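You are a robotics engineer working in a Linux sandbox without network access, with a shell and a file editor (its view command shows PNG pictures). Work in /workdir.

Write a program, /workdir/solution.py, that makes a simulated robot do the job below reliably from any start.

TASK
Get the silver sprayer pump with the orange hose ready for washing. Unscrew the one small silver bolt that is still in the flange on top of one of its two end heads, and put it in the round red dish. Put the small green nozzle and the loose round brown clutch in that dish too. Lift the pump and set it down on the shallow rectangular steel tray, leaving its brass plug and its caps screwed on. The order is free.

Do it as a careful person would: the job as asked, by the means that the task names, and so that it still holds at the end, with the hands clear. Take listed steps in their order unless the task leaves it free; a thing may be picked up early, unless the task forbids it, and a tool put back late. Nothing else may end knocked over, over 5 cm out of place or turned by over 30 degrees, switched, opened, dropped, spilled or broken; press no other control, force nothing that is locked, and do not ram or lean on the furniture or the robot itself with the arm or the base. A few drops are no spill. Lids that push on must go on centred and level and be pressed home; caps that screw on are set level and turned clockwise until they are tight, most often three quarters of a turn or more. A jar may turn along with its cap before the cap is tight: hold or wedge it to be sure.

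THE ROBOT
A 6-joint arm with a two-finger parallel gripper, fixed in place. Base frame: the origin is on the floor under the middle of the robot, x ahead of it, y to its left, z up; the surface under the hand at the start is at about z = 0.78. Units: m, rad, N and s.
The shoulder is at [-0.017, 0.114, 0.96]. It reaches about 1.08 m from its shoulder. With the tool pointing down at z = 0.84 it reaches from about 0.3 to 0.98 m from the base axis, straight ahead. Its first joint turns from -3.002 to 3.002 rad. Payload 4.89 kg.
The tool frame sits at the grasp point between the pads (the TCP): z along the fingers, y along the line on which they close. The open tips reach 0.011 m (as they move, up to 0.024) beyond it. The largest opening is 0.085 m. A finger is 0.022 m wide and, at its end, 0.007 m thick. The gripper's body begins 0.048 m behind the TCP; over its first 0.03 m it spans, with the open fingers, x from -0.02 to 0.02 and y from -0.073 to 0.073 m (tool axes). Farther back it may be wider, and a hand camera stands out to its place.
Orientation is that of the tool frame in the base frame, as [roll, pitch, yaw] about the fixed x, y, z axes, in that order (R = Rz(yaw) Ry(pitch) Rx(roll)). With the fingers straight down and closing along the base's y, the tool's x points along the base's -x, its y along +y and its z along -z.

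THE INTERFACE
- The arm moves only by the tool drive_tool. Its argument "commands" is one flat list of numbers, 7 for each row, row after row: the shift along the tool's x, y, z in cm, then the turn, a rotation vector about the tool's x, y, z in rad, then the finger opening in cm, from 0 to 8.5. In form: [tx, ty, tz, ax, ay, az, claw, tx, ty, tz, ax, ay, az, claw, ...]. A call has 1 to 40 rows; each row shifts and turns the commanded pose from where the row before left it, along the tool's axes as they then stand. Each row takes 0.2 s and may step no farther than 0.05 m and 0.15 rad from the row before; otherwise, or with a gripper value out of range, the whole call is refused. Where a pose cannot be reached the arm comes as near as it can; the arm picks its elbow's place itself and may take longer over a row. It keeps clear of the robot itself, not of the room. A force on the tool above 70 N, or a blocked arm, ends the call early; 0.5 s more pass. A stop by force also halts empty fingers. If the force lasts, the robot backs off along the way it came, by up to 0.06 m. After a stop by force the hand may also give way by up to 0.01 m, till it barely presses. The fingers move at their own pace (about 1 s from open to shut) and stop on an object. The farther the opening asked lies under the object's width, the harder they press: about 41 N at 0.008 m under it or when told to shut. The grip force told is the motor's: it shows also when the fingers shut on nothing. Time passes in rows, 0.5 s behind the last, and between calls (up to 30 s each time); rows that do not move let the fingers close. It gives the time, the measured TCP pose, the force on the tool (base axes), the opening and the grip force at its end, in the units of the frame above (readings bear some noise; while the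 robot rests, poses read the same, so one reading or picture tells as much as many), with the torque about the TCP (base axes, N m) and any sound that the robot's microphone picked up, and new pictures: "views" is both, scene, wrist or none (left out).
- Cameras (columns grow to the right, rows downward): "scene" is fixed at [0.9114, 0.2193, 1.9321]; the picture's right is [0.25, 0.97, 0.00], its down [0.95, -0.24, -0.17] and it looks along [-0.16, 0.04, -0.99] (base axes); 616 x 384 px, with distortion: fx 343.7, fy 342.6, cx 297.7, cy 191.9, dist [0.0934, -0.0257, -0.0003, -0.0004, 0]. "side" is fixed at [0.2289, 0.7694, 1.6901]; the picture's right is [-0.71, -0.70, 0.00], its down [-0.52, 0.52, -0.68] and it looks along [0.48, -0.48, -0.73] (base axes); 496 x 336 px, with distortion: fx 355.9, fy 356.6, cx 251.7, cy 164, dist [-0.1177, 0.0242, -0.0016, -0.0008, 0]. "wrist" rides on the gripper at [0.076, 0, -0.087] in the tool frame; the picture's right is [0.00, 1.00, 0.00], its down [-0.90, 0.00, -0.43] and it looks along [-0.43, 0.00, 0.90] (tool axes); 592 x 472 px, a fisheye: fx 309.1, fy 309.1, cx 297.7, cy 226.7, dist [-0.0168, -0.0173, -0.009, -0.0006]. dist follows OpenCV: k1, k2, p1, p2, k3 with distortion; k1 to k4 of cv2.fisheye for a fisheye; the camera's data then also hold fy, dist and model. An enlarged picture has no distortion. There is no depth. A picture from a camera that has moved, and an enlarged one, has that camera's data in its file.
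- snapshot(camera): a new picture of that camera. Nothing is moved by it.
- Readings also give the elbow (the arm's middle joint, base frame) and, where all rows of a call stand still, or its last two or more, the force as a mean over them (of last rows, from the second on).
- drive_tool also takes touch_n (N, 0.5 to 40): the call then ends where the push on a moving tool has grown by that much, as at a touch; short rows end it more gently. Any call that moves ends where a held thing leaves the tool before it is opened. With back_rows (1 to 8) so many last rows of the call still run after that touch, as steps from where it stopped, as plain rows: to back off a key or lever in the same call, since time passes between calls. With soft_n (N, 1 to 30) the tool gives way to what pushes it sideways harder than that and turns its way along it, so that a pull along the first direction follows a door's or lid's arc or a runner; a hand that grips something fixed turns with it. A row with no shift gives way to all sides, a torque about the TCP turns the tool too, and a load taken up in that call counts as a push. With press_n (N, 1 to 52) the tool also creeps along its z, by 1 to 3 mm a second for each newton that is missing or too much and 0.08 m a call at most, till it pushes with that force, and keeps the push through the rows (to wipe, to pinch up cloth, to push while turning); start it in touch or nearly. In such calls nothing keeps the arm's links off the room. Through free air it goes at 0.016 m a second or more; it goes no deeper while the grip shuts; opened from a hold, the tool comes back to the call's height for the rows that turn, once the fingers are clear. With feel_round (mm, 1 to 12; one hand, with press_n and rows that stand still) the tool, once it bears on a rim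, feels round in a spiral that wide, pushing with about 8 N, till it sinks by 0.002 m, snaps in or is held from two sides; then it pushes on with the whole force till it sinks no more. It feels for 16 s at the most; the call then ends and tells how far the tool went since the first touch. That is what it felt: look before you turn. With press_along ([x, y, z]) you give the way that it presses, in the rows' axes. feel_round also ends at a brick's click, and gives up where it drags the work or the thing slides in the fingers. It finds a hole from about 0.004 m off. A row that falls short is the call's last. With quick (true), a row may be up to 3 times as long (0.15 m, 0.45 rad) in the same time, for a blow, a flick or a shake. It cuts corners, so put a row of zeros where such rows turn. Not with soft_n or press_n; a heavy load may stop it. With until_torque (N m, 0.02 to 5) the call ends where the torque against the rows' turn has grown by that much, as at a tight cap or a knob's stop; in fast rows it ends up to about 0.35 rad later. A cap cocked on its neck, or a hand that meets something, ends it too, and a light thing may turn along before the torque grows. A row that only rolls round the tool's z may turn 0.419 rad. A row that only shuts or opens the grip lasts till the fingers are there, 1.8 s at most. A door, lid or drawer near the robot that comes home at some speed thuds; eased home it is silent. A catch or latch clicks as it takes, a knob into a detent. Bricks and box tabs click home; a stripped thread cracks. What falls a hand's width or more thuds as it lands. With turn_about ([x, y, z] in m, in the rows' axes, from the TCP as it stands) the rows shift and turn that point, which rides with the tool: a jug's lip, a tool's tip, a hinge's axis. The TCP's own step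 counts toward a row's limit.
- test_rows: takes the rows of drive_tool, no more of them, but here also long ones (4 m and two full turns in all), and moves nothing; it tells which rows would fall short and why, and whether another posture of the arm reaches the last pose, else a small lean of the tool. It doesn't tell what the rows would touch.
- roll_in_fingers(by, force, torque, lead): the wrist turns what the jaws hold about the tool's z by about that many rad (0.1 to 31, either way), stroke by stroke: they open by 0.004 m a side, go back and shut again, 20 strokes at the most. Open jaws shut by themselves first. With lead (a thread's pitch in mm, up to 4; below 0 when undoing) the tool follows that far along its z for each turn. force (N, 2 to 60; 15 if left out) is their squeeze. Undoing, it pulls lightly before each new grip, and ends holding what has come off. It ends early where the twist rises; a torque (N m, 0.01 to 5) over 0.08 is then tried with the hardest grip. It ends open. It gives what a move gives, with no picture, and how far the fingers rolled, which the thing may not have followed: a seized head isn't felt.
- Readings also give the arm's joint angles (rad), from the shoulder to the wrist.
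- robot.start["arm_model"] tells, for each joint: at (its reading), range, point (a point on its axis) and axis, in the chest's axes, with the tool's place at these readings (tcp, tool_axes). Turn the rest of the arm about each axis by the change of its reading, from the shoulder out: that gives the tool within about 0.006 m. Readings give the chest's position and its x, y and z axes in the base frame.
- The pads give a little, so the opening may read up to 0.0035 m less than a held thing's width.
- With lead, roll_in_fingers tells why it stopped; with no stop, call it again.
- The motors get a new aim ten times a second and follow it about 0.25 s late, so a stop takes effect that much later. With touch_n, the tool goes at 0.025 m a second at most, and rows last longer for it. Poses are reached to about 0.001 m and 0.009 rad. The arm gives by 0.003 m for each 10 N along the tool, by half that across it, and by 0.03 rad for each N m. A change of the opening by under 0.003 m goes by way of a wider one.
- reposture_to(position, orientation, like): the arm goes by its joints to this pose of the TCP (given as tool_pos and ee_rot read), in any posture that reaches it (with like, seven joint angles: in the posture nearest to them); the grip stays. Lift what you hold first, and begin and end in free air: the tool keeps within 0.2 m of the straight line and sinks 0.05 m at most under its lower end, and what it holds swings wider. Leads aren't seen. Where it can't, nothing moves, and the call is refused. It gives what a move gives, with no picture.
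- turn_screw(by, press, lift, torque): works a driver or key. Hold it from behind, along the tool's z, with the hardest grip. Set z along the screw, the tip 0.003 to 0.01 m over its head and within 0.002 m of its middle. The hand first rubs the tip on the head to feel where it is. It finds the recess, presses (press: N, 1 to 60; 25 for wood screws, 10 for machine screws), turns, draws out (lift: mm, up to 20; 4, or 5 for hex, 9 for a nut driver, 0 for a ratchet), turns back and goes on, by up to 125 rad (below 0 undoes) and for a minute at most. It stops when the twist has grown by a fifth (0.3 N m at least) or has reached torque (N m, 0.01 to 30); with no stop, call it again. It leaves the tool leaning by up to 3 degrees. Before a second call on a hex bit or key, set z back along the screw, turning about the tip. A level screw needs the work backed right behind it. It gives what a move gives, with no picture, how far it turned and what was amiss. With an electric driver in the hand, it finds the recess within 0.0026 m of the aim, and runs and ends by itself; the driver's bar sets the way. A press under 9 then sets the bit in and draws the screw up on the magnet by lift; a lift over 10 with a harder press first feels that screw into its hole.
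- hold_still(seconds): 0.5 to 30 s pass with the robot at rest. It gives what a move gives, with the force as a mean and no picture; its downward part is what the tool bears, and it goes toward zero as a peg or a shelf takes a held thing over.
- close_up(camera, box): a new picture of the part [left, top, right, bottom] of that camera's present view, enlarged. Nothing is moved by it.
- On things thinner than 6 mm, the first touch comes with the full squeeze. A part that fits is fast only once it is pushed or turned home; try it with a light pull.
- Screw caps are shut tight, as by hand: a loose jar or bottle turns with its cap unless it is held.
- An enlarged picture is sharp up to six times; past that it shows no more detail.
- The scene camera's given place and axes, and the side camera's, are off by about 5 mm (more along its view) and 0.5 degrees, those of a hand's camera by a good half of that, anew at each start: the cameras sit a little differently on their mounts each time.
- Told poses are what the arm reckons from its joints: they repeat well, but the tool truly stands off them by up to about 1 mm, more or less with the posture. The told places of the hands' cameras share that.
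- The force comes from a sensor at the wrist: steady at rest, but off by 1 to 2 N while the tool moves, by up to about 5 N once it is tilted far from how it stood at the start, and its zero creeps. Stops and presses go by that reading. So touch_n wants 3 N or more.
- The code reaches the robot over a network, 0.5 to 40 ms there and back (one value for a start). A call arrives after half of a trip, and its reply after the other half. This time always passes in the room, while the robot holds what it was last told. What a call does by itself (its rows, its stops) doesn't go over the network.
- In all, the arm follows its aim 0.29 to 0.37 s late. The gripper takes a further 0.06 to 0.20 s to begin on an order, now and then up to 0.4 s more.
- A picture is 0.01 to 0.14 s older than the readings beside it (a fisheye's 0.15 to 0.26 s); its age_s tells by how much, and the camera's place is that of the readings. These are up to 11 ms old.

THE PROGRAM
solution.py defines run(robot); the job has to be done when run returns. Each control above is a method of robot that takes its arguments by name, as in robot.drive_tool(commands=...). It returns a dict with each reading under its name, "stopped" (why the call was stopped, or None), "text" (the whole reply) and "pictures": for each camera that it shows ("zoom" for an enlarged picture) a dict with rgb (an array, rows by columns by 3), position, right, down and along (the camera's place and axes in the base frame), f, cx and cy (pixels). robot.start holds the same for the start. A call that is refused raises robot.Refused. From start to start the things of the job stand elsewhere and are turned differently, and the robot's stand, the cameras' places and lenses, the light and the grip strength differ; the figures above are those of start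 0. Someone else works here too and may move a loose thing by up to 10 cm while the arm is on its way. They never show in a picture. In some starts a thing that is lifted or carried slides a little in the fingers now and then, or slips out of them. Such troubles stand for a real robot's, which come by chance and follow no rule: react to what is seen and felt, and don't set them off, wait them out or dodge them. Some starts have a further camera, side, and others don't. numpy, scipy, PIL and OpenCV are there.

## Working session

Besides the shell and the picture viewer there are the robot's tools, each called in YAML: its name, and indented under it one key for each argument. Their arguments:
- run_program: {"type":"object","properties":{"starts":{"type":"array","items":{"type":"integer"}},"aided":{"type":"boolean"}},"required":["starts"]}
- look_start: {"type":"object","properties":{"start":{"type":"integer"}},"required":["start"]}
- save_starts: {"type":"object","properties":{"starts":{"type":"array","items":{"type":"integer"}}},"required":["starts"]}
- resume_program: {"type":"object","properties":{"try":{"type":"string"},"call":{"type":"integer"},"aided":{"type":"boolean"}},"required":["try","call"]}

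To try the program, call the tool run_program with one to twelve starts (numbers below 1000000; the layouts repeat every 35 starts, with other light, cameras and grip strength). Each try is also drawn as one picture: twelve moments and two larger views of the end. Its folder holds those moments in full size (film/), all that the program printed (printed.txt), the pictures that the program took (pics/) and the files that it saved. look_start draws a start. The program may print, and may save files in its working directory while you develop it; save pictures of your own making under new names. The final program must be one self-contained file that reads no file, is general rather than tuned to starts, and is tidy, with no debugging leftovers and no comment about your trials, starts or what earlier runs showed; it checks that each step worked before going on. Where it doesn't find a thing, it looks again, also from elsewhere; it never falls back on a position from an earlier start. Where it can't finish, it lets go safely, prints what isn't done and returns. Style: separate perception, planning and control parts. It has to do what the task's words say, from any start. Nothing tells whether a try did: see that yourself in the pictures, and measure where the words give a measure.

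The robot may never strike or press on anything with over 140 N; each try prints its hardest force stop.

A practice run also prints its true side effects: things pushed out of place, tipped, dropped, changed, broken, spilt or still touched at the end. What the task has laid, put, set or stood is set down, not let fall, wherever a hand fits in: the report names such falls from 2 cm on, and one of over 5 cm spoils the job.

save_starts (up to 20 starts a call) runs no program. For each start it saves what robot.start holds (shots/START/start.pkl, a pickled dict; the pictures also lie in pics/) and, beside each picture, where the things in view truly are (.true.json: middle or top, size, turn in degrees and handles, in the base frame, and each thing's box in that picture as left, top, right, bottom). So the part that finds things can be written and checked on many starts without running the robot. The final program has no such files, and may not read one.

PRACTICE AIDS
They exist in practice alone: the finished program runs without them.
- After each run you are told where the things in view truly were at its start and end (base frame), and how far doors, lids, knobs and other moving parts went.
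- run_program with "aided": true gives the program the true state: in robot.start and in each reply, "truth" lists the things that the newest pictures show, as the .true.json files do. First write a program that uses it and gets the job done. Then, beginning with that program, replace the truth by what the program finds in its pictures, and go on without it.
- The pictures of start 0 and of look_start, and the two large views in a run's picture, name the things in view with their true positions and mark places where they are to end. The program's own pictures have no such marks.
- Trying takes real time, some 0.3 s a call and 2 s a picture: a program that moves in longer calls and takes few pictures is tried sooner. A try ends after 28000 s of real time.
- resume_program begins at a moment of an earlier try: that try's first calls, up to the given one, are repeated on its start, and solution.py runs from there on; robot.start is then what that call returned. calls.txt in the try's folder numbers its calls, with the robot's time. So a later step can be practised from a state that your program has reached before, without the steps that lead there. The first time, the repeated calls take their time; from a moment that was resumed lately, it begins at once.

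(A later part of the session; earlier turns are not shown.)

View /workdir/v/b.png

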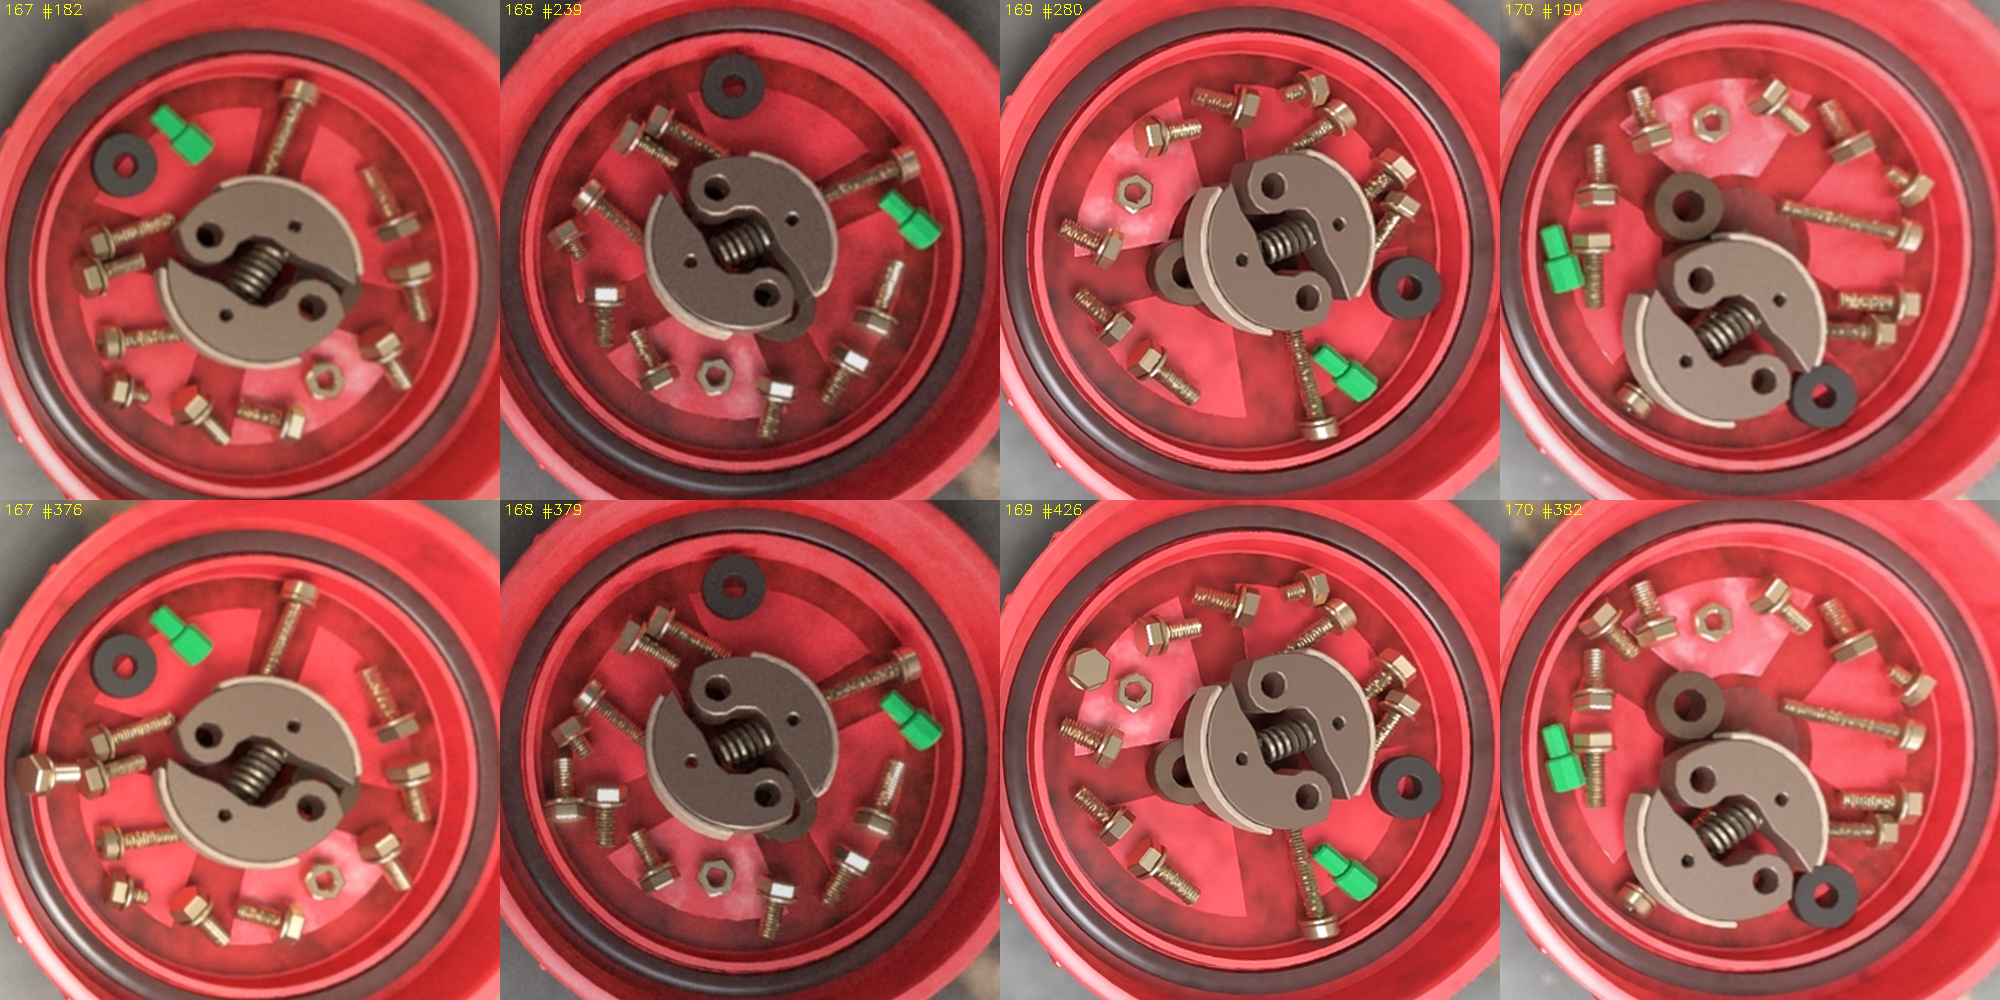

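View /workdir/v/a.png

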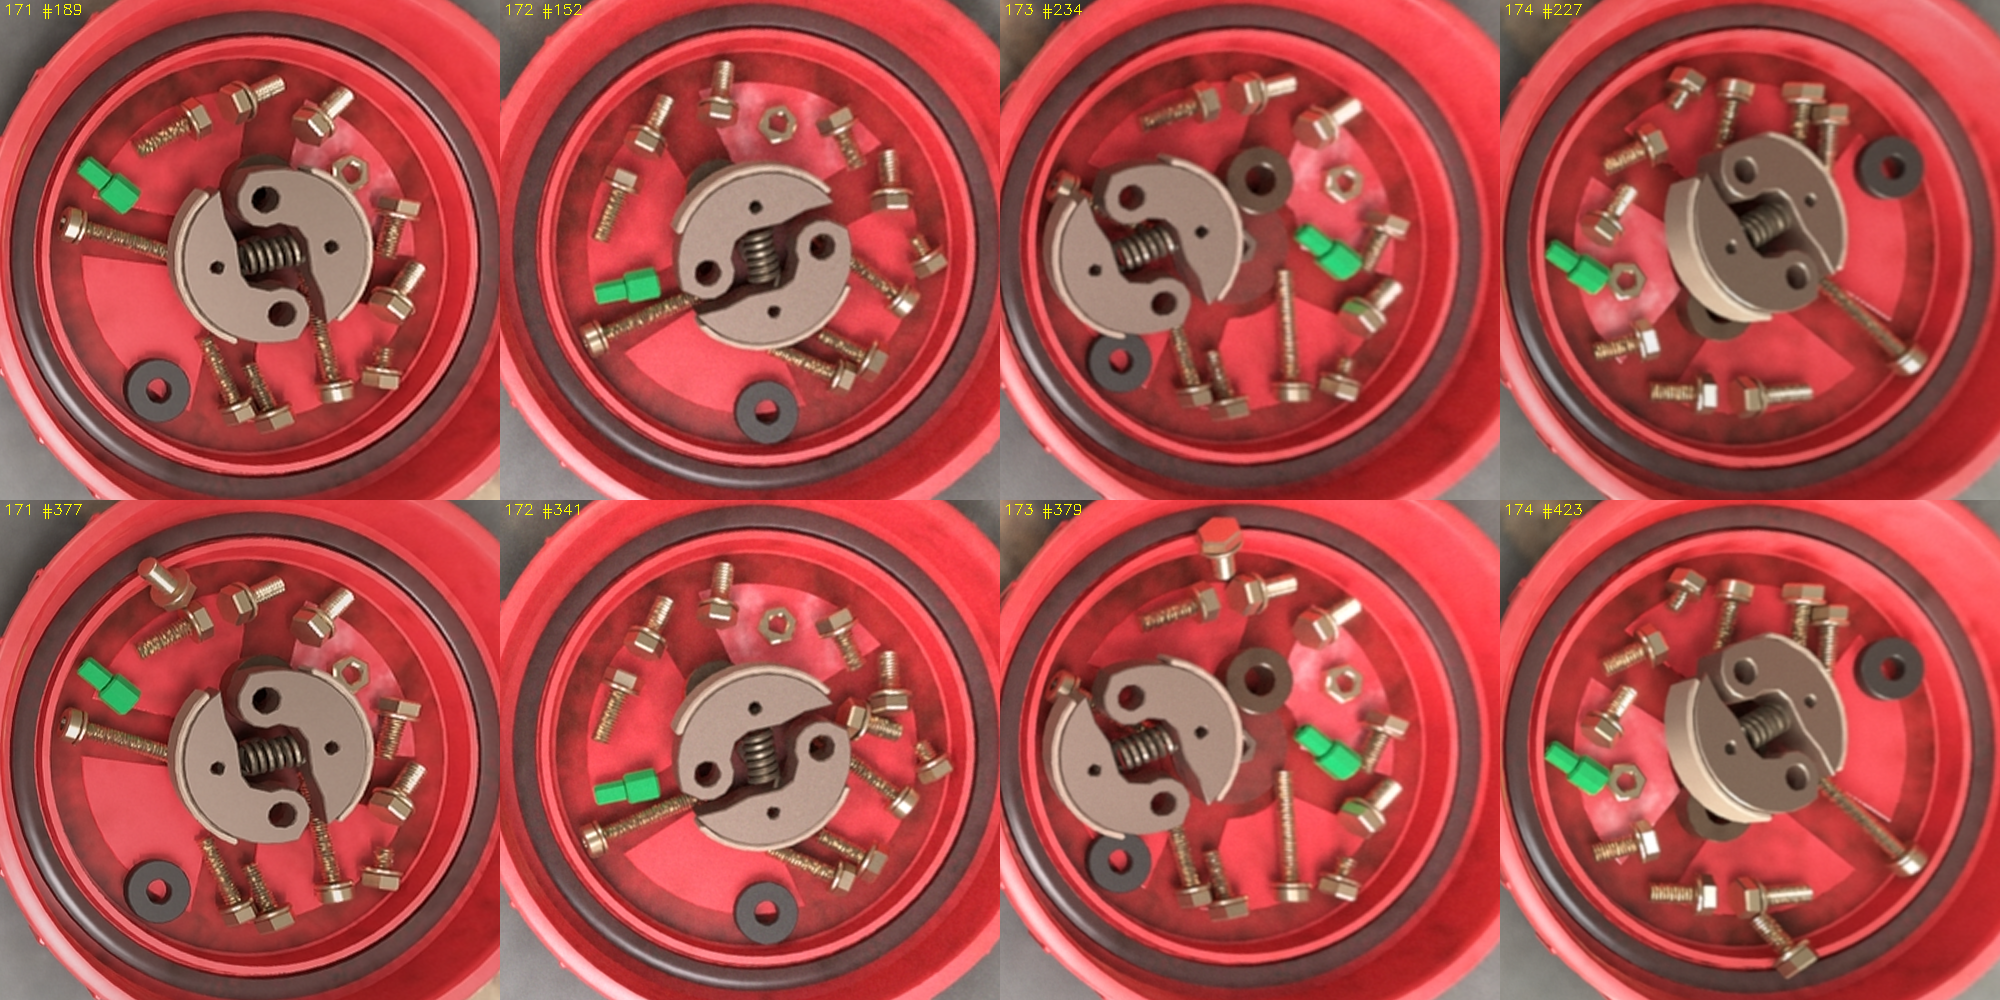

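View /workdir/runs/065_start174/film.png

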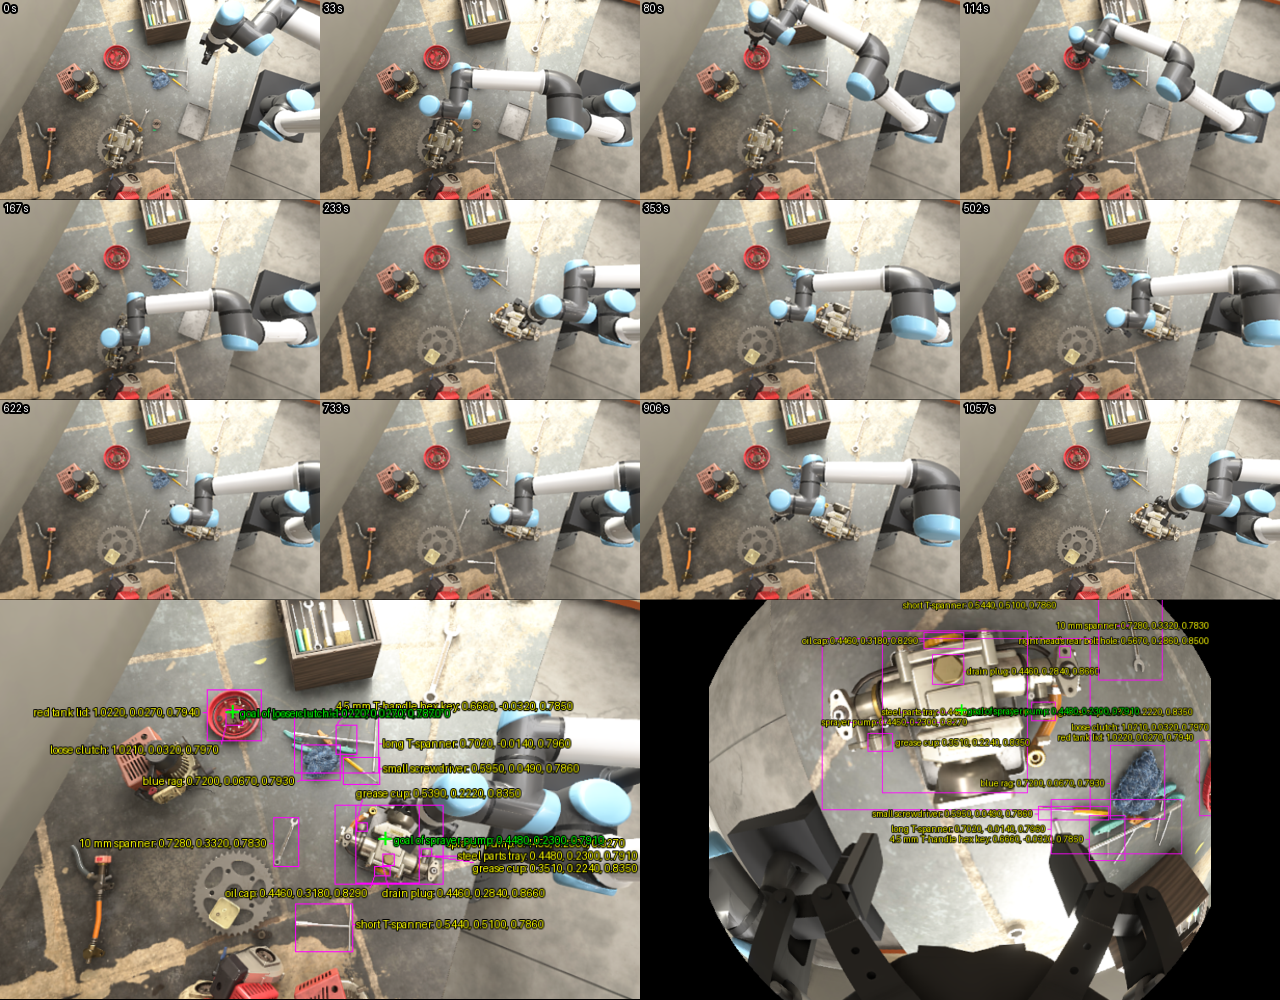

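run_program:
  starts: [175,176,177,178,179,180,181,182,183,184,185,186]

```text
start 175: the program ran to its end; ended at 696 s after 320 calls; force stops 0; side effects: none; picture: runs/066_start175/film.png
truly, at the start (base frame, m): green nozzle middle [0.644, 0.41, 0.784], turned -158.0 degrees; red tank lid middle [0.989, 0.058, 0.794], turned 54.0 degrees; sprayer pump middle [0.77, 0.525, 0.825], turned -82.0 degrees; steel parts tray middle [0.45, 0.28, 0.791], turned -90.0 degrees; loose clutch middle [0.646, 0.37, 0.785], turned -90.0 degrees; small screwdriver middle [0.595, 0.099, 0.786], turned 162.0 degrees; 4.5 mm T-handle hex key middle [0.666, 0.018, 0.785], turned -80.0 degrees; long T-spanner middle [0.702, 0.036, 0.796], turned 16.0 degrees; blue rag middle [0.72, 0.117, 0.793]; 3 mm T-handle hex key middle [0.714, 0.002, 0.787], turned -117.0 degrees; 4 mm T-handle hex key middle [0.794, 0.041, 0.785], turned -86.0 degrees; steel pin middle [0.8, 0.084, 0.789], turned -172.0 degrees; 3 mm T-handle hex key middle [0.822, 0.02, 0.787], turned -98.0 degrees; 10 mm spanner middle [0.729, 0.382, 0.783], turned -92.0 degrees; grease cup middle [0.775, 0.431, 0.833], turned 98.0 degrees
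truly, at the end (base frame, m): green nozzle middle [0.967, 0.098, 0.788], turned 143.0 degrees; red tank lid middle [0.989, 0.058, 0.794], turned 54.0 degrees; right head's rear bolt hole middle [0.571, 0.34, 0.851], turned -1.0 degrees; sprayer pump middle [0.45, 0.284, 0.826], turned -1.0 degrees; steel parts tray middle [0.45, 0.28, 0.791], turned -90.0 degrees; loose clutch middle [0.983, 0.061, 0.796], turned -162.0 degrees; drain plug middle [0.45, 0.337, 0.866], turned -1.0 degrees; clutch drum middle [0.449, 0.207, 0.826], turned to 0.0 degrees (shut 0.0, open 360.0); grease cup middle [0.356, 0.277, 0.834], turned 179.0 degrees; grease cup middle [0.544, 0.275, 0.834], turned 179.0 degrees; oil cap middle [0.451, 0.372, 0.83], turned -1.0 degrees; small screwdriver middle [0.595, 0.099, 0.786], turned 162.0 degrees; 4.5 mm T-handle hex key middle [0.666, 0.018, 0.785], turned -80.0 degrees; blue rag middle [0.72, 0.117, 0.793]; 10 mm spanner middle [0.727, 0.382, 0.783], turned -92.0 degrees; long T-spanner middle [0.702, 0.036, 0.796], turned 16.0 degrees
truly, parts that move: clutch drum turns from 0 (shut) to 360 (open) degrees: 0 at the start, 0 to 0 on the way, 0 at the end; clutch rotor turns from 0 (shut) to 360 (open) degrees: 0 at the start, 0 to 0 on the way, 0 at the end; primer bulb slides from 0 (shut) to 6 (open) mm: -0 at the start, -0 to -0 on the way, -0 at the end; choke lever turns from 0 (shut) to 60 (open) degrees: 0 at the start, 0 to 0 on the way, 0 at the end

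start 176: the program ran to its end; ended at 639 s after 272 calls; force stops 0; side effects: none; picture: runs/066_start176/film.png
truly, at the start (base frame, m): green nozzle middle [0.644, 0.36, 0.784], turned -158.0 degrees; red tank lid middle [1.081, 0.044, 0.794], turned 96.0 degrees; sprayer pump middle [0.77, 0.475, 0.825], turned -82.0 degrees; steel parts tray middle [0.45, 0.23, 0.791], turned -90.0 degrees; loose clutch middle [0.646, 0.32, 0.785], turned -90.0 degrees; small screwdriver middle [0.595, 0.049, 0.786], turned 162.0 degrees; short T-spanner middle [0.544, 0.51, 0.786], turned 18.0 degrees
truly, at the end (base frame, m): green nozzle middle [1.083, 0.095, 0.788], turned 163.0 degrees; red tank lid middle [1.081, 0.044, 0.794], turned 96.0 degrees; right head's rear bolt hole middle [0.57, 0.286, 0.85], turned -1.0 degrees; sprayer pump middle [0.448, 0.229, 0.827], turned -1.0 degrees; steel parts tray middle [0.449, 0.23, 0.791], turned -90.0 degrees; loose clutch middle [1.051, 0.056, 0.796], turned -171.0 degrees; drain plug middle [0.449, 0.283, 0.866], turned -1.0 degrees; clutch drum middle [0.447, 0.152, 0.829], turned to -0.0 degrees (shut 0.0, open 360.0); grease cup middle [0.354, 0.223, 0.835], turned 179.0 degrees; grease cup middle [0.542, 0.221, 0.835], turned 179.0 degrees; oil cap middle [0.449, 0.317, 0.829], turned -1.0 degrees; small screwdriver middle [0.595, 0.049, 0.786], turned 162.0 degrees; 4.5 mm T-handle hex key middle [0.666, -0.032, 0.785], turned -80.0 degrees; blue rag middle [0.72, 0.067, 0.793]; long T-spanner middle [0.702, -0.014, 0.796], turned 16.0 degrees; 10 mm spanner middle [0.729, 0.332, 0.783], turned -92.0 degrees
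truly, parts that move: clutch drum turns from 0 (shut) to 360 (open) degrees: 0 at the start, -0.1 to 0.1 on the way, -0 at the end; clutch rotor turns from 0 (shut) to 360 (open) degrees: 0 at the start, 0 to 0 on the way, -0 at the end; primer bulb slides from 0 (shut) to 6 (open) mm: -0 at the start, -0 to -0 on the way, -0 at the end; starter handle slides from 0 (shut) to 450 (open) mm: -0 at the start, -0 to -0 on the way, -0 at the end

start 177: the program ran to its end; ended at 836 s after 414 calls; force stops 0; side effects: none; picture: runs/066_start177/film.png
truly, at the start (base frame, m): green nozzle middle [0.644, 0.36, 0.784], turned -158.0 degrees; red tank lid middle [0.89, 0.212, 0.794], turned -177.0 degrees; sprayer pump middle [0.77, 0.475, 0.825], turned -82.0 degrees; steel parts tray middle [0.45, 0.23, 0.791], turned -90.0 degrees; loose clutch middle [0.646, 0.32, 0.785], turned -90.0 degrees; clutch rotor middle [0.425, 0.675, 0.84], turned to -0.0 degrees (shut 0.0, open 360.0); primer bulb middle [0.395, 0.737, 0.873], slid to -0.0 (shut 0.0, open 0.006); stripped engine middle [0.451, 0.697, 0.844], turned -90.0 degrees; choke lever middle [0.437, 0.771, 0.893], turned to 0.0 degrees (shut 0.0, open 60.0); short T-spanner middle [0.544, 0.51, 0.786], turned 18.0 degrees
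truly, at the end (base frame, m): green nozzle middle [0.85, 0.203, 0.788], turned 14.0 degrees; red tank lid middle [0.89, 0.212, 0.794], turned -177.0 degrees; right head's rear bolt hole middle [0.568, 0.286, 0.85], turned 0.0 degrees; sprayer pump middle [0.447, 0.228, 0.827], turned 0.0 degrees; steel parts tray middle [0.448, 0.229, 0.791], turned -90.0 degrees; loose clutch middle [0.89, 0.211, 0.796], turned -74.0 degrees; drain plug middle [0.447, 0.282, 0.866], turned 0.0 degrees; clutch drum middle [0.448, 0.15, 0.829], turned to 0.1 degrees (shut 0.0, open 360.0); grease cup middle [0.353, 0.219, 0.835], turned -180.0 degrees; grease cup middle [0.541, 0.221, 0.835], turned -180.0 degrees; oil cap middle [0.447, 0.315, 0.829], turned 0.0 degrees; small screwdriver middle [0.595, 0.049, 0.786], turned 162.0 degrees; 4.5 mm T-handle hex key middle [0.666, -0.032, 0.785], turned -80.0 degrees; blue rag middle [0.72, 0.067, 0.793]; long T-spanner middle [0.702, -0.014, 0.796], turned 16.0 degrees; 10 mm spanner middle [0.728, 0.332, 0.783], turned -92.0 degrees
truly, parts that move: clutch rotor turns from 0 (shut) to 360 (open) degrees: -0 at the start, -0 to -0 on the way, -0 at the end; primer bulb slides from 0 (shut) to 6 (open) mm: -0 at the start, -0 to -0 on the way, -0 at the end; choke lever turns from 0 (shut) to 60 (open) degrees: 0 at the start, 0 to 0 on the way, 0 at the end; clutch drum turns from 0 (shut) to 360 (open) degrees: 0 at the start, 0 to 0.2 on the way, 0.1 at the end; starter handle slides from 0 (shut) to 450 (open) mm: -0 at the start, -0 to -0 on the way, -0 at the end
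While trying to put the nozzle in the dish: the nozzle has slipped out of the fingers.
While trying to unscrew the bolt and put it in the dish: the 10 mm spanner has slipped out of the fingers.

start 178: the program ran to its end; ended at 778 s after 356 calls; force stops 0; side effects: none; picture: runs/066_start178/film.png
truly, at the start (base frame, m): green nozzle middle [0.644, 0.31, 0.784], turned -158.0 degrees; red tank lid middle [1.048, -0.02, 0.794], turned 89.0 degrees; sprayer pump middle [0.769, 0.425, 0.825], turned -82.0 degrees; steel parts tray middle [0.45, 0.18, 0.791], turned -90.0 degrees; loose clutch middle [0.646, 0.271, 0.785], turned -90.0 degrees; small screwdriver middle [0.595, -0.001, 0.786], turned 162.0 degrees; long T-spanner middle [0.702, -0.064, 0.796], turned 16.0 degrees; 4.5 mm T-handle hex key middle [0.666, -0.082, 0.785], turned -80.0 degrees; blue rag middle [0.72, 0.017, 0.793]; 3 mm T-handle hex key middle [0.714, -0.098, 0.787], turned -117.0 degrees; green screwdriver middle [0.755, -0.364, 0.941], turned -58.0 degrees; 4 mm T-handle hex key middle [0.794, -0.059, 0.785], turned -86.0 degrees; steel pin middle [0.8, -0.016, 0.789], turned -172.0 degrees; cleaning brush middle [0.806, -0.344, 0.94], turned 122.0 degrees; 19 mm plug spanner middle [0.834, -0.308, 0.945], turned -59.0 degrees; yellow screwdriver middle [0.888, -0.29, 0.943], turned -59.0 degrees
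truly, at the end (base frame, m): green nozzle middle [1.029, -0.037, 0.788], turned 145.0 degrees; red tank lid middle [1.048, -0.02, 0.794], turned 89.0 degrees; right head's rear bolt hole middle [0.571, 0.237, 0.851], turned 0.0 degrees; sprayer pump middle [0.449, 0.181, 0.827], turned 0.0 degrees; steel parts tray middle [0.449, 0.18, 0.791], turned -90.0 degrees; loose clutch middle [1.025, -0.005, 0.796], turned -162.0 degrees; drain plug middle [0.45, 0.235, 0.866], turned 0.0 degrees; clutch drum middle [0.449, 0.104, 0.829], turned to -0.1 degrees (shut 0.0, open 360.0); grease cup middle [0.355, 0.174, 0.835], turned 180.0 degrees; grease cup middle [0.543, 0.173, 0.835], turned 180.0 degrees; oil cap middle [0.45, 0.268, 0.829], turned 0.0 degrees; small screwdriver middle [0.595, -0.001, 0.786], turned 162.0 degrees; 4.5 mm T-handle hex key middle [0.666, -0.082, 0.785], turned -80.0 degrees; blue rag middle [0.72, 0.017, 0.793]; long T-spanner middle [0.702, -0.064, 0.796], turned 16.0 degrees; 10 mm spanner middle [0.729, 0.283, 0.783], turned -92.0 degrees
truly, parts that move: clutch drum turns from 0 (shut) to 360 (open) degrees: 0 at the start, -0.2 to 0.1 on the way, -0.1 at the end; clutch rotor turns from 0 (shut) to 360 (open) degrees: 0 at the start, 0 to 0 on the way, 0 at the end; primer bulb slides from 0 (shut) to 6 (open) mm: -0 at the start, -0 to -0 on the way, -0 at the end; choke lever turns from 0 (shut) to 60 (open) degrees: 0 at the start, 0 to 0 on the way, -0 at the end

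start 179: the program ran to its end; ended at 790 s after 365 calls; force stops 0; side effects: none; picture: runs/066_start179/film.png
truly, at the start (base frame, m): green nozzle middle [0.644, 0.41, 0.784], turned -158.0 degrees; red tank lid middle [0.966, 0.105, 0.794], turned -95.0 degrees; sprayer pump middle [0.769, 0.525, 0.825], turned -82.0 degrees; steel parts tray middle [0.45, 0.28, 0.791], turned -90.0 degrees; loose clutch middle [0.646, 0.371, 0.785], turned -90.0 degrees; long T-spanner middle [0.702, 0.036, 0.796], turned 16.0 degrees; 4.5 mm T-handle hex key middle [0.666, 0.018, 0.785], turned -80.0 degrees; small screwdriver middle [0.595, 0.099, 0.786], turned 162.0 degrees; 3 mm T-handle hex key middle [0.714, 0.002, 0.787], turned -117.0 degrees; blue rag middle [0.72, 0.117, 0.793]; green screwdriver middle [0.755, -0.264, 0.941], turned -58.0 degrees; cleaning brush middle [0.806, -0.244, 0.94], turned 122.0 degrees; 4 mm T-handle hex key middle [0.794, 0.041, 0.785], turned -86.0 degrees; steel pin middle [0.8, 0.084, 0.789], turned -172.0 degrees; yellow screwdriver middle [0.888, -0.19, 0.943], turned -59.0 degrees; 19 mm plug spanner middle [0.834, -0.208, 0.945], turned -59.0 degrees
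truly, at the end (base frame, m): green nozzle middle [1.001, 0.076, 0.788], turned 147.0 degrees; red tank lid middle [0.966, 0.105, 0.794], turned -95.0 degrees; right head's rear bolt hole middle [0.57, 0.336, 0.85], turned -1.0 degrees; sprayer pump middle [0.448, 0.279, 0.827], turned -1.0 degrees; steel parts tray middle [0.449, 0.28, 0.791], turned -90.0 degrees; loose clutch middle [0.968, 0.107, 0.797], turned -164.0 degrees; drain plug middle [0.449, 0.333, 0.866], turned -1.0 degrees; clutch drum middle [0.448, 0.202, 0.829], turned to -0.0 degrees (shut 0.0, open 360.0); grease cup middle [0.354, 0.273, 0.835], turned 179.0 degrees; grease cup middle [0.542, 0.271, 0.835], turned 179.0 degrees; oil cap middle [0.449, 0.367, 0.829], turned -1.0 degrees; small screwdriver middle [0.595, 0.099, 0.786], turned 162.0 degrees; 4.5 mm T-handle hex key middle [0.666, 0.018, 0.785], turned -80.0 degrees; blue rag middle [0.72, 0.117, 0.793]; long T-spanner middle [0.702, 0.036, 0.796], turned 16.0 degrees; 10 mm spanner middle [0.728, 0.382, 0.783], turned -92.0 degrees
truly, parts that move: clutch drum turns from 0 (shut) to 360 (open) degrees: 0 at the start, 0 to 0.1 on the way, -0 at the end; clutch rotor turns from 0 (shut) to 360 (open) degrees: 0 at the start, 0 to 0 on the way, 0 at the end; primer bulb slides from 0 (shut) to 6 (open) mm: -0 at the start, -0 to -0 on the way, -0 at the end; choke lever turns from 0 (shut) to 60 (open) degrees: 0 at the start, 0 to 0 on the way, 0 at the end
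While trying to put the nozzle in the dish: the fingers have missed the nozzle.

start 180: the program ran to its end; ended at 698 s after 309 calls; force stops 0; side effects: none; picture: runs/066_start180/film.png
truly, at the start (base frame, m): green nozzle middle [0.644, 0.41, 0.784], turned -158.0 degrees; red tank lid middle [1.038, 0.051, 0.794], turned -71.0 degrees; sprayer pump middle [0.77, 0.525, 0.825], turned -82.0 degrees; steel parts tray middle [0.45, 0.28, 0.791], turned -90.0 degrees; loose clutch middle [0.646, 0.37, 0.785], turned -90.0 degrees; small screwdriver middle [0.595, 0.099, 0.786], turned 162.0 degrees; short T-spanner middle [0.544, 0.56, 0.786], turned 18.0 degrees; 4.5 mm T-handle hex key middle [0.666, 0.018, 0.785], turned -80.0 degrees; blue rag middle [0.72, 0.117, 0.793]; long T-spanner middle [0.702, 0.036, 0.796], turned 16.0 degrees; 10 mm spanner middle [0.729, 0.382, 0.783], turned -92.0 degrees; clutch drum middle [0.693, 0.514, 0.825], turned to 0.0 degrees (shut 0.0, open 360.0)
truly, at the end (base frame, m): green nozzle middle [1.017, 0.012, 0.798], turned 163.0 degrees; red tank lid middle [1.038, 0.051, 0.794], turned -71.0 degrees; right head's rear bolt hole middle [0.572, 0.336, 0.851], turned -1.0 degrees; sprayer pump middle [0.45, 0.279, 0.827], turned -1.0 degrees; steel parts tray middle [0.45, 0.28, 0.791], turned -90.0 degrees; loose clutch middle [1.008, 0.062, 0.799], turned -148.0 degrees; drain plug middle [0.451, 0.333, 0.866], turned -1.0 degrees; clutch drum middle [0.45, 0.202, 0.829], turned to -0.1 degrees (shut 0.0, open 360.0); grease cup middle [0.356, 0.273, 0.835], turned 179.0 degrees; grease cup middle [0.544, 0.271, 0.835], turned 179.0 degrees; oil cap middle [0.451, 0.367, 0.829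], turned -1.0 degrees; small screwdriver middle [0.595, 0.099, 0.786], turned 162.0 degrees; 4.5 mm T-handle hex key middle [0.666, 0.018, 0.785], turned -80.0 degrees; blue rag middle [0.72, 0.117, 0.793]; long T-spanner middle [0.702, 0.036, 0.796], turned 16.0 degrees; 10 mm spanner middle [0.729, 0.382, 0.783], turned -92.0 degrees
truly, parts that move: clutch drum turns from 0 (shut) to 360 (open) degrees: 0 at the start, -0.1 to 0 on the way, -0.1 at the end; clutch rotor turns from 0 (shut) to 360 (open) degrees: 0 at the start, 0 to 0 on the way, 0 at the end; primer bulb slides from 0 (shut) to 6 (open) mm: -0 at the start, -0 to -0 on the way, -0 at the end

start 181: the program ran to its end; ended at 751 s after 345 calls; force stops 0; side effects: none; picture: runs/066_start181/film.png
truly, at the start (base frame, m): green nozzle middle [0.644, 0.41, 0.784], turned -158.0 degrees; red tank lid middle [1.029, 0.078, 0.794], turned -133.0 degrees; sprayer pump middle [0.769, 0.525, 0.825], turned -82.0 degrees; steel parts tray middle [0.45, 0.28, 0.791], turned -90.0 degrees; loose clutch middle [0.646, 0.371, 0.785], turned -90.0 degrees; green screwdriver middle [0.755, -0.264, 0.941], turned -58.0 degrees; cleaning brush middle [0.806, -0.244, 0.94], turned 122.0 degrees; 19 mm plug spanner middle [0.834, -0.208, 0.945], turned -59.0 degrees; long T-spanner middle [0.702, 0.036, 0.796], turned 16.0 degrees; yellow screwdriver middle [0.888, -0.19, 0.943], turned -59.0 degrees; tool tray middle [0.831, -0.235, 0.942], turned -58.0 degrees; 4.5 mm T-handle hex key middle [0.666, 0.018, 0.785], turned -80.0 degrees; small screwdriver middle [0.595, 0.099, 0.786], turned 162.0 degrees; teal screwdriver middle [0.906, -0.177, 0.943], turned -57.0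 degrees; 12 mm spanner middle [0.868, -0.202, 0.938], turned -58.0 degrees; 3 mm T-handle hex key middle [0.714, 0.002, 0.787], turned -117.0 degrees
truly, at the end (base frame, m): green nozzle middle [1.007, 0.118, 0.79], turned 146.0 degrees; red tank lid middle [1.029, 0.078, 0.794], turned -133.0 degrees; right head's rear bolt hole middle [0.572, 0.337, 0.851], turned 0.0 degrees; sprayer pump middle [0.45, 0.28, 0.827], turned 0.0 degrees; steel parts tray middle [0.45, 0.28, 0.791], turned -90.0 degrees; loose clutch middle [1.03, 0.047, 0.796], turned -141.0 degrees; drain plug middle [0.451, 0.334, 0.866], turned 0.0 degrees; clutch drum middle [0.45, 0.203, 0.829], turned to -0.1 degrees (shut 0.0, open 360.0); grease cup middle [0.356, 0.274, 0.835], turned 180.0 degrees; grease cup middle [0.544, 0.272, 0.835], turned 180.0 degrees; oil cap middle [0.451, 0.368, 0.829], turned 0.0 degrees; small screwdriver middle [0.595, 0.099, 0.786], turned 162.0 degrees; 4.5 mm T-handle hex key middle [0.666, 0.018, 0.785], turned -80.0 degrees; blue rag middle [0.72, 0.117, 0.793]; long T-spanner middle [0.702, 0.036, 0.796], turned 16.0 degrees; 10 mm spanner middle [0.728, 0.385, 0.783], turned -92.0 degrees
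truly, parts that move: clutch drum turns from 0 (shut) to 360 (open) degrees: 0 at the start, -0.1 to 0 on the way, -0.1 at the end; clutch rotor turns from 0 (shut) to 360 (open) degrees: 0 at the start, 0 to 0 on the way, 0 at the end; primer bulb slides from 0 (shut) to 6 (open) mm: -0 at the start, -0 to -0 on the way, -0 at the end

start 182: the program ran to its end; ended at 1037 s after 498 calls; force stops 0; side effects: none; picture: runs/066_start182/film.png
truly, at the start (base frame, m): red tank lid middle [0.995, -0.047, 0.794], turned 3.0 degrees; sprayer pump middle [0.77, 0.425, 0.825], turned -82.0 degrees; steel parts tray middle [0.45, 0.18, 0.791], turned -90.0 degrees; loose clutch middle [0.646, 0.27, 0.785], turned -90.0 degrees; clutch rotor middle [0.425, 0.625, 0.84], turned to -0.0 degrees (shut 0.0, open 360.0); short T-spanner middle [0.544, 0.46, 0.786], turned 18.0 degrees; stripped engine middle [0.451, 0.647, 0.844], turned -90.0 degrees; primer bulb middle [0.395, 0.687, 0.873], slid to -0.0 (shut 0.0, open 0.006); choke lever middle [0.437, 0.721, 0.893], turned to 0.0 degrees (shut 0.0, open 60.0); clutch drum middle [0.693, 0.414, 0.825], turned to 0.0 degrees (shut 0.0, open 360.0); clutch rotor middle [0.661, 0.585, 0.846], turned to 0.0 degrees (shut 0.0, open 360.0); black-hooded engine middle [0.679, 0.636, 0.87], turned -90.0 degrees
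truly, at the end (base frame, m): green nozzle middle [0.961, -0.03, 0.792], turned 175.0 degrees; red tank lid middle [0.995, -0.047, 0.794], turned 3.0 degrees; right head's rear bolt hole middle [0.568, 0.238, 0.851], turned -1.0 degrees; sprayer pump middle [0.447, 0.182, 0.826], turned -1.0 degrees; steel parts tray middle [0.45, 0.179, 0.791], turned -90.0 degrees; loose clutch middle [0.993, -0.045, 0.797], turned -92.0 degrees; drain plug middle [0.447, 0.236, 0.866], turned -1.0 degrees; clutch drum middle [0.446, 0.105, 0.826], turned to -0.0 degrees (shut 0.0, open 360.0); grease cup middle [0.352, 0.176, 0.834], turned 179.0 degrees; grease cup middle [0.54, 0.174, 0.834], turned 179.0 degrees; oil cap middle [0.448, 0.27, 0.83], turned -1.0 degrees; small screwdriver middle [0.595, -0.001, 0.786], turned 162.0 degrees; 4.5 mm T-handle hex key middle [0.666, -0.082, 0.785], turned -80.0 degrees; blue rag middle [0.72, 0.017, 0.793]; long T-spanner middle [0.702, -0.064, 0.796], turned 16.0 degrees; 10 mm spanner middle [0.729, 0.283, 0.783], turned -92.0 degrees
truly, parts that move: clutch rotor turns from 0 (shut) to 360 (open) degrees: -0 at the start, -0 to -0 on the way, -0 at the end; primer bulb slides from 0 (shut) to 6 (open) mm: -0 at the start, -0 to -0 on the way, -0 at the end; choke lever turns from 0 (shut) to 60 (open) degrees: 0 at the start, 0 to 0 on the way, -0 at the end; clutch drum turns from 0 (shut) to 360 (open) degrees: 0 at the start, 0 to 0 on the way, -0 at the end; clutch rotor turns from 0 (shut) to 360 (open) degrees: 0 at the start, 0 to 0 on the way, 0 at the end; clutch rotor turns from 0 (shut) to 360 (open) degrees: 0 at the start, 0 to 0 on the way, 0 at the end
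While trying to unscrew the bolt and put it in the dish: the 10 mm spanner has slipped out of the fingers.
While trying to unscrew the bolt and put it in the dish: the 10 mm spanner has slipped out of the fingers.
While trying to unscrew the bolt and put it in the dish: the 10 mm spanner has slipped out of the fingers.

start 183: the program ran to its end; ended at 694 s after 321 calls; force stops 0; side effects: none; picture: runs/066_start183/film.png
truly, at the start (base frame, m): green nozzle middle [0.644, 0.36, 0.784], turned -158.0 degrees; red tank lid middle [0.996, 0.015, 0.794], turned -64.0 degrees; sprayer pump middle [0.77, 0.475, 0.825], turned -82.0 degrees; steel parts tray middle [0.45, 0.23, 0.791], turned -90.0 degrees; loose clutch middle [0.646, 0.32, 0.785], turned -90.0 degrees; green screwdriver middle [0.755, -0.314, 0.941], turned -58.0 degrees; cleaning brush middle [0.806, -0.295, 0.94], turned 122.0 degrees; 19 mm plug spanner middle [0.834, -0.258, 0.945], turned -59.0 degrees; tool tray middle [0.831, -0.285, 0.942], turned -58.0 degrees; yellow screwdriver middle [0.888, -0.24, 0.943], turned -59.0 degrees; 12 mm spanner middle [0.868, -0.253, 0.938], turned -58.0 degrees; 24 mm spanner middle [0.48, -0.372, 0.787], turned -88.0 degrees; long T-spanner middle [0.702, -0.014, 0.796], turned 16.0 degrees; teal screwdriver middle [0.906, -0.227, 0.943], turned -57.0 degrees; 4.5 mm T-handle hex key middle [0.666, -0.032, 0.785], turned -80.0 degrees; small screwdriver middle [0.595, 0.049, 0.786], turned 162.0 degrees
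truly, at the end (base frame, m): green nozzle middle [0.948, 0.015, 0.788], turned 146.0 degrees; red tank lid middle [0.996, 0.015, 0.794], turned -64.0 degrees; right head's rear bolt hole middle [0.571, 0.291, 0.851], turned -1.0 degrees; sprayer pump middle [0.449, 0.236, 0.826], turned -1.0 degrees; steel parts tray middle [0.45, 0.232, 0.791], turned -90.0 degrees; loose clutch middle [0.996, 0.018, 0.796], turned 176.0 degrees; drain plug middle [0.45, 0.289, 0.866], turned -1.0 degrees; clutch drum middle [0.448, 0.159, 0.826], turned to 0.0 degrees (shut 0.0, open 360.0); grease cup middle [0.355, 0.23, 0.834], turned 179.0 degrees; grease cup middle [0.543, 0.227, 0.834], turned 179.0 degrees; oil cap middle [0.45, 0.324, 0.83], turned -1.0 degrees; small screwdriver middle [0.595, 0.049, 0.786], turned 162.0 degrees; 4.5 mm T-handle hex key middle [0.666, -0.032, 0.785], turned -80.0 degrees; blue rag middle [0.72, 0.067, 0.793]; 10 mm spanner middle [0.728, 0.336, 0.783], turned -92.0 degrees; long T-spanner middle [0.702, -0.014, 0.796], turned 16.0 degrees
truly, parts that move: clutch drum turns from 0 (shut) to 360 (open) degrees: 0 at the start, 0 to 0 on the way, 0 at the end; clutch rotor turns from 0 (shut) to 360 (open) degrees: 0 at the start, 0 to 0 on the way, 0 at the end; primer bulb slides from 0 (shut) to 6 (open) mm: -0 at the start, -0 to -0 on the way, -0 at the end

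start 184: the program ran to its end; ended at 718 s after 326 calls; force stops 0; side effects: none; picture: runs/066_start184/film.png
truly, at the start (base frame, m): green nozzle middle [0.644, 0.36, 0.784], turned -158.0 degrees; red tank lid middle [1.044, 0.045, 0.794], turned 83.0 degrees; sprayer pump middle [0.769, 0.475, 0.825], turned -82.0 degrees; steel parts tray middle [0.45, 0.23, 0.791], turned -90.0 degrees; loose clutch middle [0.646, 0.321, 0.785], turned -90.0 degrees; green screwdriver middle [0.755, -0.314, 0.941], turned -58.0 degrees; long T-spanner middle [0.702, -0.014, 0.796], turned 16.0 degrees; 4.5 mm T-handle hex key middle [0.666, -0.032, 0.785], turned -80.0 degrees; cleaning brush middle [0.806, -0.294, 0.94], turned 122.0 degrees; small screwdriver middle [0.595, 0.049, 0.786], turned 162.0 degrees; 19 mm plug spanner middle [0.834, -0.258, 0.945], turned -59.0 degrees; 3 mm T-handle hex key middle [0.714, -0.048, 0.787], turned -117.0 degrees; yellow screwdriver middle [0.888, -0.24, 0.943], turned -59.0 degrees; tool tray middle [0.831, -0.285, 0.942], turned -58.0 degrees; blue rag middle [0.72, 0.067, 0.793]; teal screwdriver middle [0.906, -0.227, 0.943], turned -57.0 degrees
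truly, at the end (base frame, m): green nozzle middle [1.056, 0.076, 0.788], turned 133.0 degrees; red tank lid middle [1.044, 0.045, 0.794], turned 83.0 degrees; right head's rear bolt hole middle [0.57, 0.29, 0.851], turned 0.0 degrees; sprayer pump middle [0.449, 0.233, 0.826], turned 0.0 degrees; steel parts tray middle [0.45, 0.23, 0.791], turned -90.0 degrees; loose clutch middle [1.012, 0.046, 0.795], turned -150.0 degrees; drain plug middle [0.449, 0.286, 0.866], turned 0.0 degrees; clutch drum middle [0.449, 0.156, 0.826], turned to -0.0 degrees (shut 0.0, open 360.0); grease cup middle [0.355, 0.225, 0.834], turned -180.0 degrees; grease cup middle [0.543, 0.226, 0.834], turned -180.0 degrees; oil cap middle [0.449, 0.321, 0.83], turned 0.0 degrees; small screwdriver middle [0.595, 0.049, 0.786], turned 162.0 degrees; 4.5 mm T-handle hex key middle [0.666, -0.032, 0.785], turned -80.0 degrees; blue rag middle [0.72, 0.067, 0.793]; long T-spanner middle [0.702, -0.014, 0.796], turned 16.0 degrees; 10 mm spanner middle [0.728, 0.335, 0.783], turned -92.0 degrees
truly, parts that move: clutch drum turns from 0 (shut) to 360 (open) degrees: 0 at the start, 0 to 0 on the way, -0 at the end; clutch rotor turns from 0 (shut) to 360 (open) degrees: 0 at the start, 0 to 0 on the way, 0 at the end; primer bulb slides from 0 (shut) to 6 (open) mm: -0 at the start, -0 to -0 on the way, -0 at the end; clutch rotor turns from 0 (shut) to 360 (open) degrees: 0 at the start, 0 to 0 on the way, 0 at the end; choke lever turns from 0 (shut) to 60 (open) degrees: -0 at the start, -0 to -0 on the way, -0 at the end; clutch rotor turns from 0 (shut) to 360 (open) degrees: -0 at the start, -0 to -0 on the way, -0 at the end; starter handle slides from 0 (shut) to 450 (open) mm: -0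 at the start, -0 to -0 on the way, -0 at the end

start 185: the program ran to its end; ended at 740 s after 334 calls; force stops 0; side effects: none; picture: runs/066_start185/film.png
truly, at the start (base frame, m): green nozzle middle [0.644, 0.36, 0.784], turned -158.0 degrees; red tank lid middle [0.993, 0.024, 0.794], turned -35.0 degrees; sprayer pump middle [0.77, 0.475, 0.825], turned -82.0 degrees; steel parts tray middle [0.45, 0.23, 0.791], turned -90.0 degrees; loose clutch middle [0.646, 0.32, 0.785], turned -90.0 degrees; short T-spanner middle [0.544, 0.51, 0.786], turned 18.0 degrees; clutch rotor middle [0.425, 0.675, 0.84], turned to -0.0 degrees (shut 0.0, open 360.0); stripped engine middle [0.451, 0.697, 0.844], turned -90.0 degrees; primer bulb middle [0.395, 0.737, 0.873], slid to -0.0 (shut 0.0, open 0.006); choke lever middle [0.437, 0.771, 0.893], turned to 0.0 degrees (shut 0.0, open 60.0); clutch drum middle [0.693, 0.464, 0.825], turned to 0.0 degrees (shut 0.0, open 360.0); clutch rotor middle [0.661, 0.635, 0.846], turned to 0.0 degrees (shut 0.0, open 360.0); black-hooded engine middle [0.679, 0.686, 0.87], turned -90.0 degrees; valve cover middle [0.693, 0.593, 0.787], turned -70.0 degrees; square timber block middle [0.615, 0.712, 0.798], turned -90.0 degrees; grease cup middle [0.749, 0.567, 0.833], turned 98.0 degrees
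truly, at the end (base frame, m): green nozzle middle [0.977, 0.063, 0.788], turned 113.0 degrees; red tank lid middle [0.993, 0.024, 0.794], turned -35.0 degrees; right head's rear bolt hole middle [0.57, 0.29, 0.851], turned 0.0 degrees; sprayer pump middle [0.449, 0.233, 0.826], turned 0.0 degrees; steel parts tray middle [0.45, 0.23, 0.791], turned -90.0 degrees; loose clutch middle [0.994, 0.027, 0.797], turned -170.0 degrees; drain plug middle [0.449, 0.287, 0.866], turned 0.0 degrees; clutch drum middle [0.449, 0.156, 0.826], turned to 0.0 degrees (shut 0.0, open 360.0); grease cup middle [0.355, 0.226, 0.834], turned 180.0 degrees; grease cup middle [0.543, 0.225, 0.834], turned 180.0 degrees; oil cap middle [0.449, 0.321, 0.83], turned 0.0 degrees; small screwdriver middle [0.595, 0.049, 0.786], turned 162.0 degrees; 4.5 mm T-handle hex key middle [0.666, -0.032, 0.785], turned -80.0 degrees; blue rag middle [0.72, 0.067, 0.793]; long T-spanner middle [0.702, -0.014, 0.796], turned 16.0 degrees; 10 mm spanner middle [0.728, 0.333, 0.783], turned -92.0 degrees
truly, parts that move: clutch rotor turns from 0 (shut) to 360 (open) degrees: -0 at the start, -0 to -0 on the way, -0 at the end; primer bulb slides from 0 (shut) to 6 (open) mm: -0 at the start, -0 to -0 on the way, -0 at the end; choke lever turns from 0 (shut) to 60 (open) degrees: 0 at the start, 0 to 0 on the way, -0 at the end; clutch drum turns from 0 (shut) to 360 (open) degrees: 0 at the start, 0 to 0 on the way, 0 at the end; clutch rotor turns from 0 (shut) to 360 (open) degrees: 0 at the start, 0 to 0 on the way, 0 at the end; clutch rotor turns from 0 (shut) to 360 (open) degrees: 0 at the start, 0 to 0 on the way, 0 at the end; clutch rotor turns from 0 (shut) to 360 (open) degrees: -0 at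 the start, -0 to -0 on the way, -0 at the end

start 186: the program ran to its end; ended at 796 s after 350 calls; force stops 0; side effects: none; picture: runs/066_start186/film.png
truly, at the start (base frame, m): green nozzle middle [0.644, 0.36, 0.784], turned -158.0 degrees; red tank lid middle [1.012, 0.019, 0.794], turned 22.0 degrees; sprayer pump middle [0.77, 0.475, 0.825], turned -82.0 degrees; steel parts tray middle [0.45, 0.23, 0.791], turned -90.0 degrees; loose clutch middle [0.646, 0.32, 0.785], turned -90.0 degrees; clutch rotor middle [0.425, 0.675, 0.84], turned to -0.0 degrees (shut 0.0, open 360.0); short T-spanner middle [0.544, 0.51, 0.786], turned 18.0 degrees; stripped engine middle [0.451, 0.697, 0.844], turned -90.0 degrees; primer bulb middle [0.395, 0.737, 0.873], slid to -0.0 (shut 0.0, open 0.006); choke lever middle [0.437, 0.771, 0.893], turned to 0.0 degrees (shut 0.0, open 60.0); clutch drum middle [0.693, 0.464, 0.825], turned to 0.0 degrees (shut 0.0, open 360.0); clutch rotor middle [0.661, 0.635, 0.846], turned to 0.0 degrees (shut 0.0, open 360.0); black-hooded engine middle [0.679, 0.686, 0.87], turned -90.0 degrees; square timber block middle [0.615, 0.712, 0.798], turned -90.0 degrees; valve cover middle [0.693, 0.593, 0.787], turned -70.0 degrees; grease cup middle [0.749, 0.567, 0.833], turned 98.0 degrees
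truly, at the end (base frame, m): green nozzle middle [0.965, 0.02, 0.798], turned 161.0 degrees; red tank lid middle [1.012, 0.019, 0.794], turned 22.0 degrees; right head's rear bolt hole middle [0.546, 0.297, 0.851], turned 7.0 degrees; sprayer pump middle [0.433, 0.226, 0.827], turned 7.0 degrees; steel parts tray middle [0.433, 0.225, 0.791], turned -83.0 degrees; loose clutch middle [1.009, 0.02, 0.797], turned -107.0 degrees; drain plug middle [0.427, 0.28, 0.866], turned 7.0 degrees; clutch drum middle [0.442, 0.149, 0.829], turned to -0.2 degrees (shut 0.0, open 360.0); grease cup middle [0.34, 0.208, 0.835], turned -173.0 degrees; grease cup middle [0.527, 0.229, 0.835], turned -173.0 degrees; oil cap middle [0.423, 0.313, 0.829], turned 7.0 degrees; small screwdriver middle [0.595, 0.049, 0.786], turned 162.0 degrees; 4.5 mm T-handle hex key middle [0.666, -0.032, 0.785], turned -80.0 degrees; blue rag middle [0.72, 0.067, 0.793]; long T-spanner middle [0.702, -0.014, 0.796], turned 16.0 degrees; 10 mm spanner middle [0.729, 0.332, 0.783], turned -92.0 degrees
truly, parts that move: clutch rotor turns from 0 (shut) to 360 (open) degrees: -0 at the start, -0 to -0 on the way, -0 at the end; primer bulb slides from 0 (shut) to 6 (open) mm: -0 at the start, -0 to -0 on the way, -0 at the end; choke lever turns from 0 (shut) to 60 (open) degrees: 0 at the start, 0 to 0 on the way, 0 at the end; clutch drum turns from 0 (shut) to 360 (open) degrees: 0 at the start, -3.8 to 0 on the way, -0.2 at the end; clutch rotor turns from 0 (shut) to 360 (open) degrees: 0 at the start, 0 to 0 on the way, 0 at the end; clutch rotor turns from 0 (shut) to 360 (open) degrees: 0 at the start, 0 to 0 on the way, 0 at the end
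While trying to put the clutch in the dish: the clutch has slipped out of the fingers.
While trying to set the pump in the tray: the pump has slipped out of the fingers.
While trying to set the pump in the tray: the pump has slipped out of the fingers.
```

```bash
cd /workdir && python3 dev/dishes3.py 066 175:0.989:0.058 176:1.081:0.044 177:0.89:0.212 178:1.048:-0.02 && cp v/a.png v/b.png && python3 dev/dishes3.py 066 179:0.966:0.105 180:1.038:0.051 181:1.029:0.078 182:0.995:-0.047 && cp v/a.png v/c.png && python3 dev/dishes3.py 066 183:0.996:0.015 184:1.044:0.045 185:0.993:0.024 186:1.012:0.019
```

```text
(no output)
```

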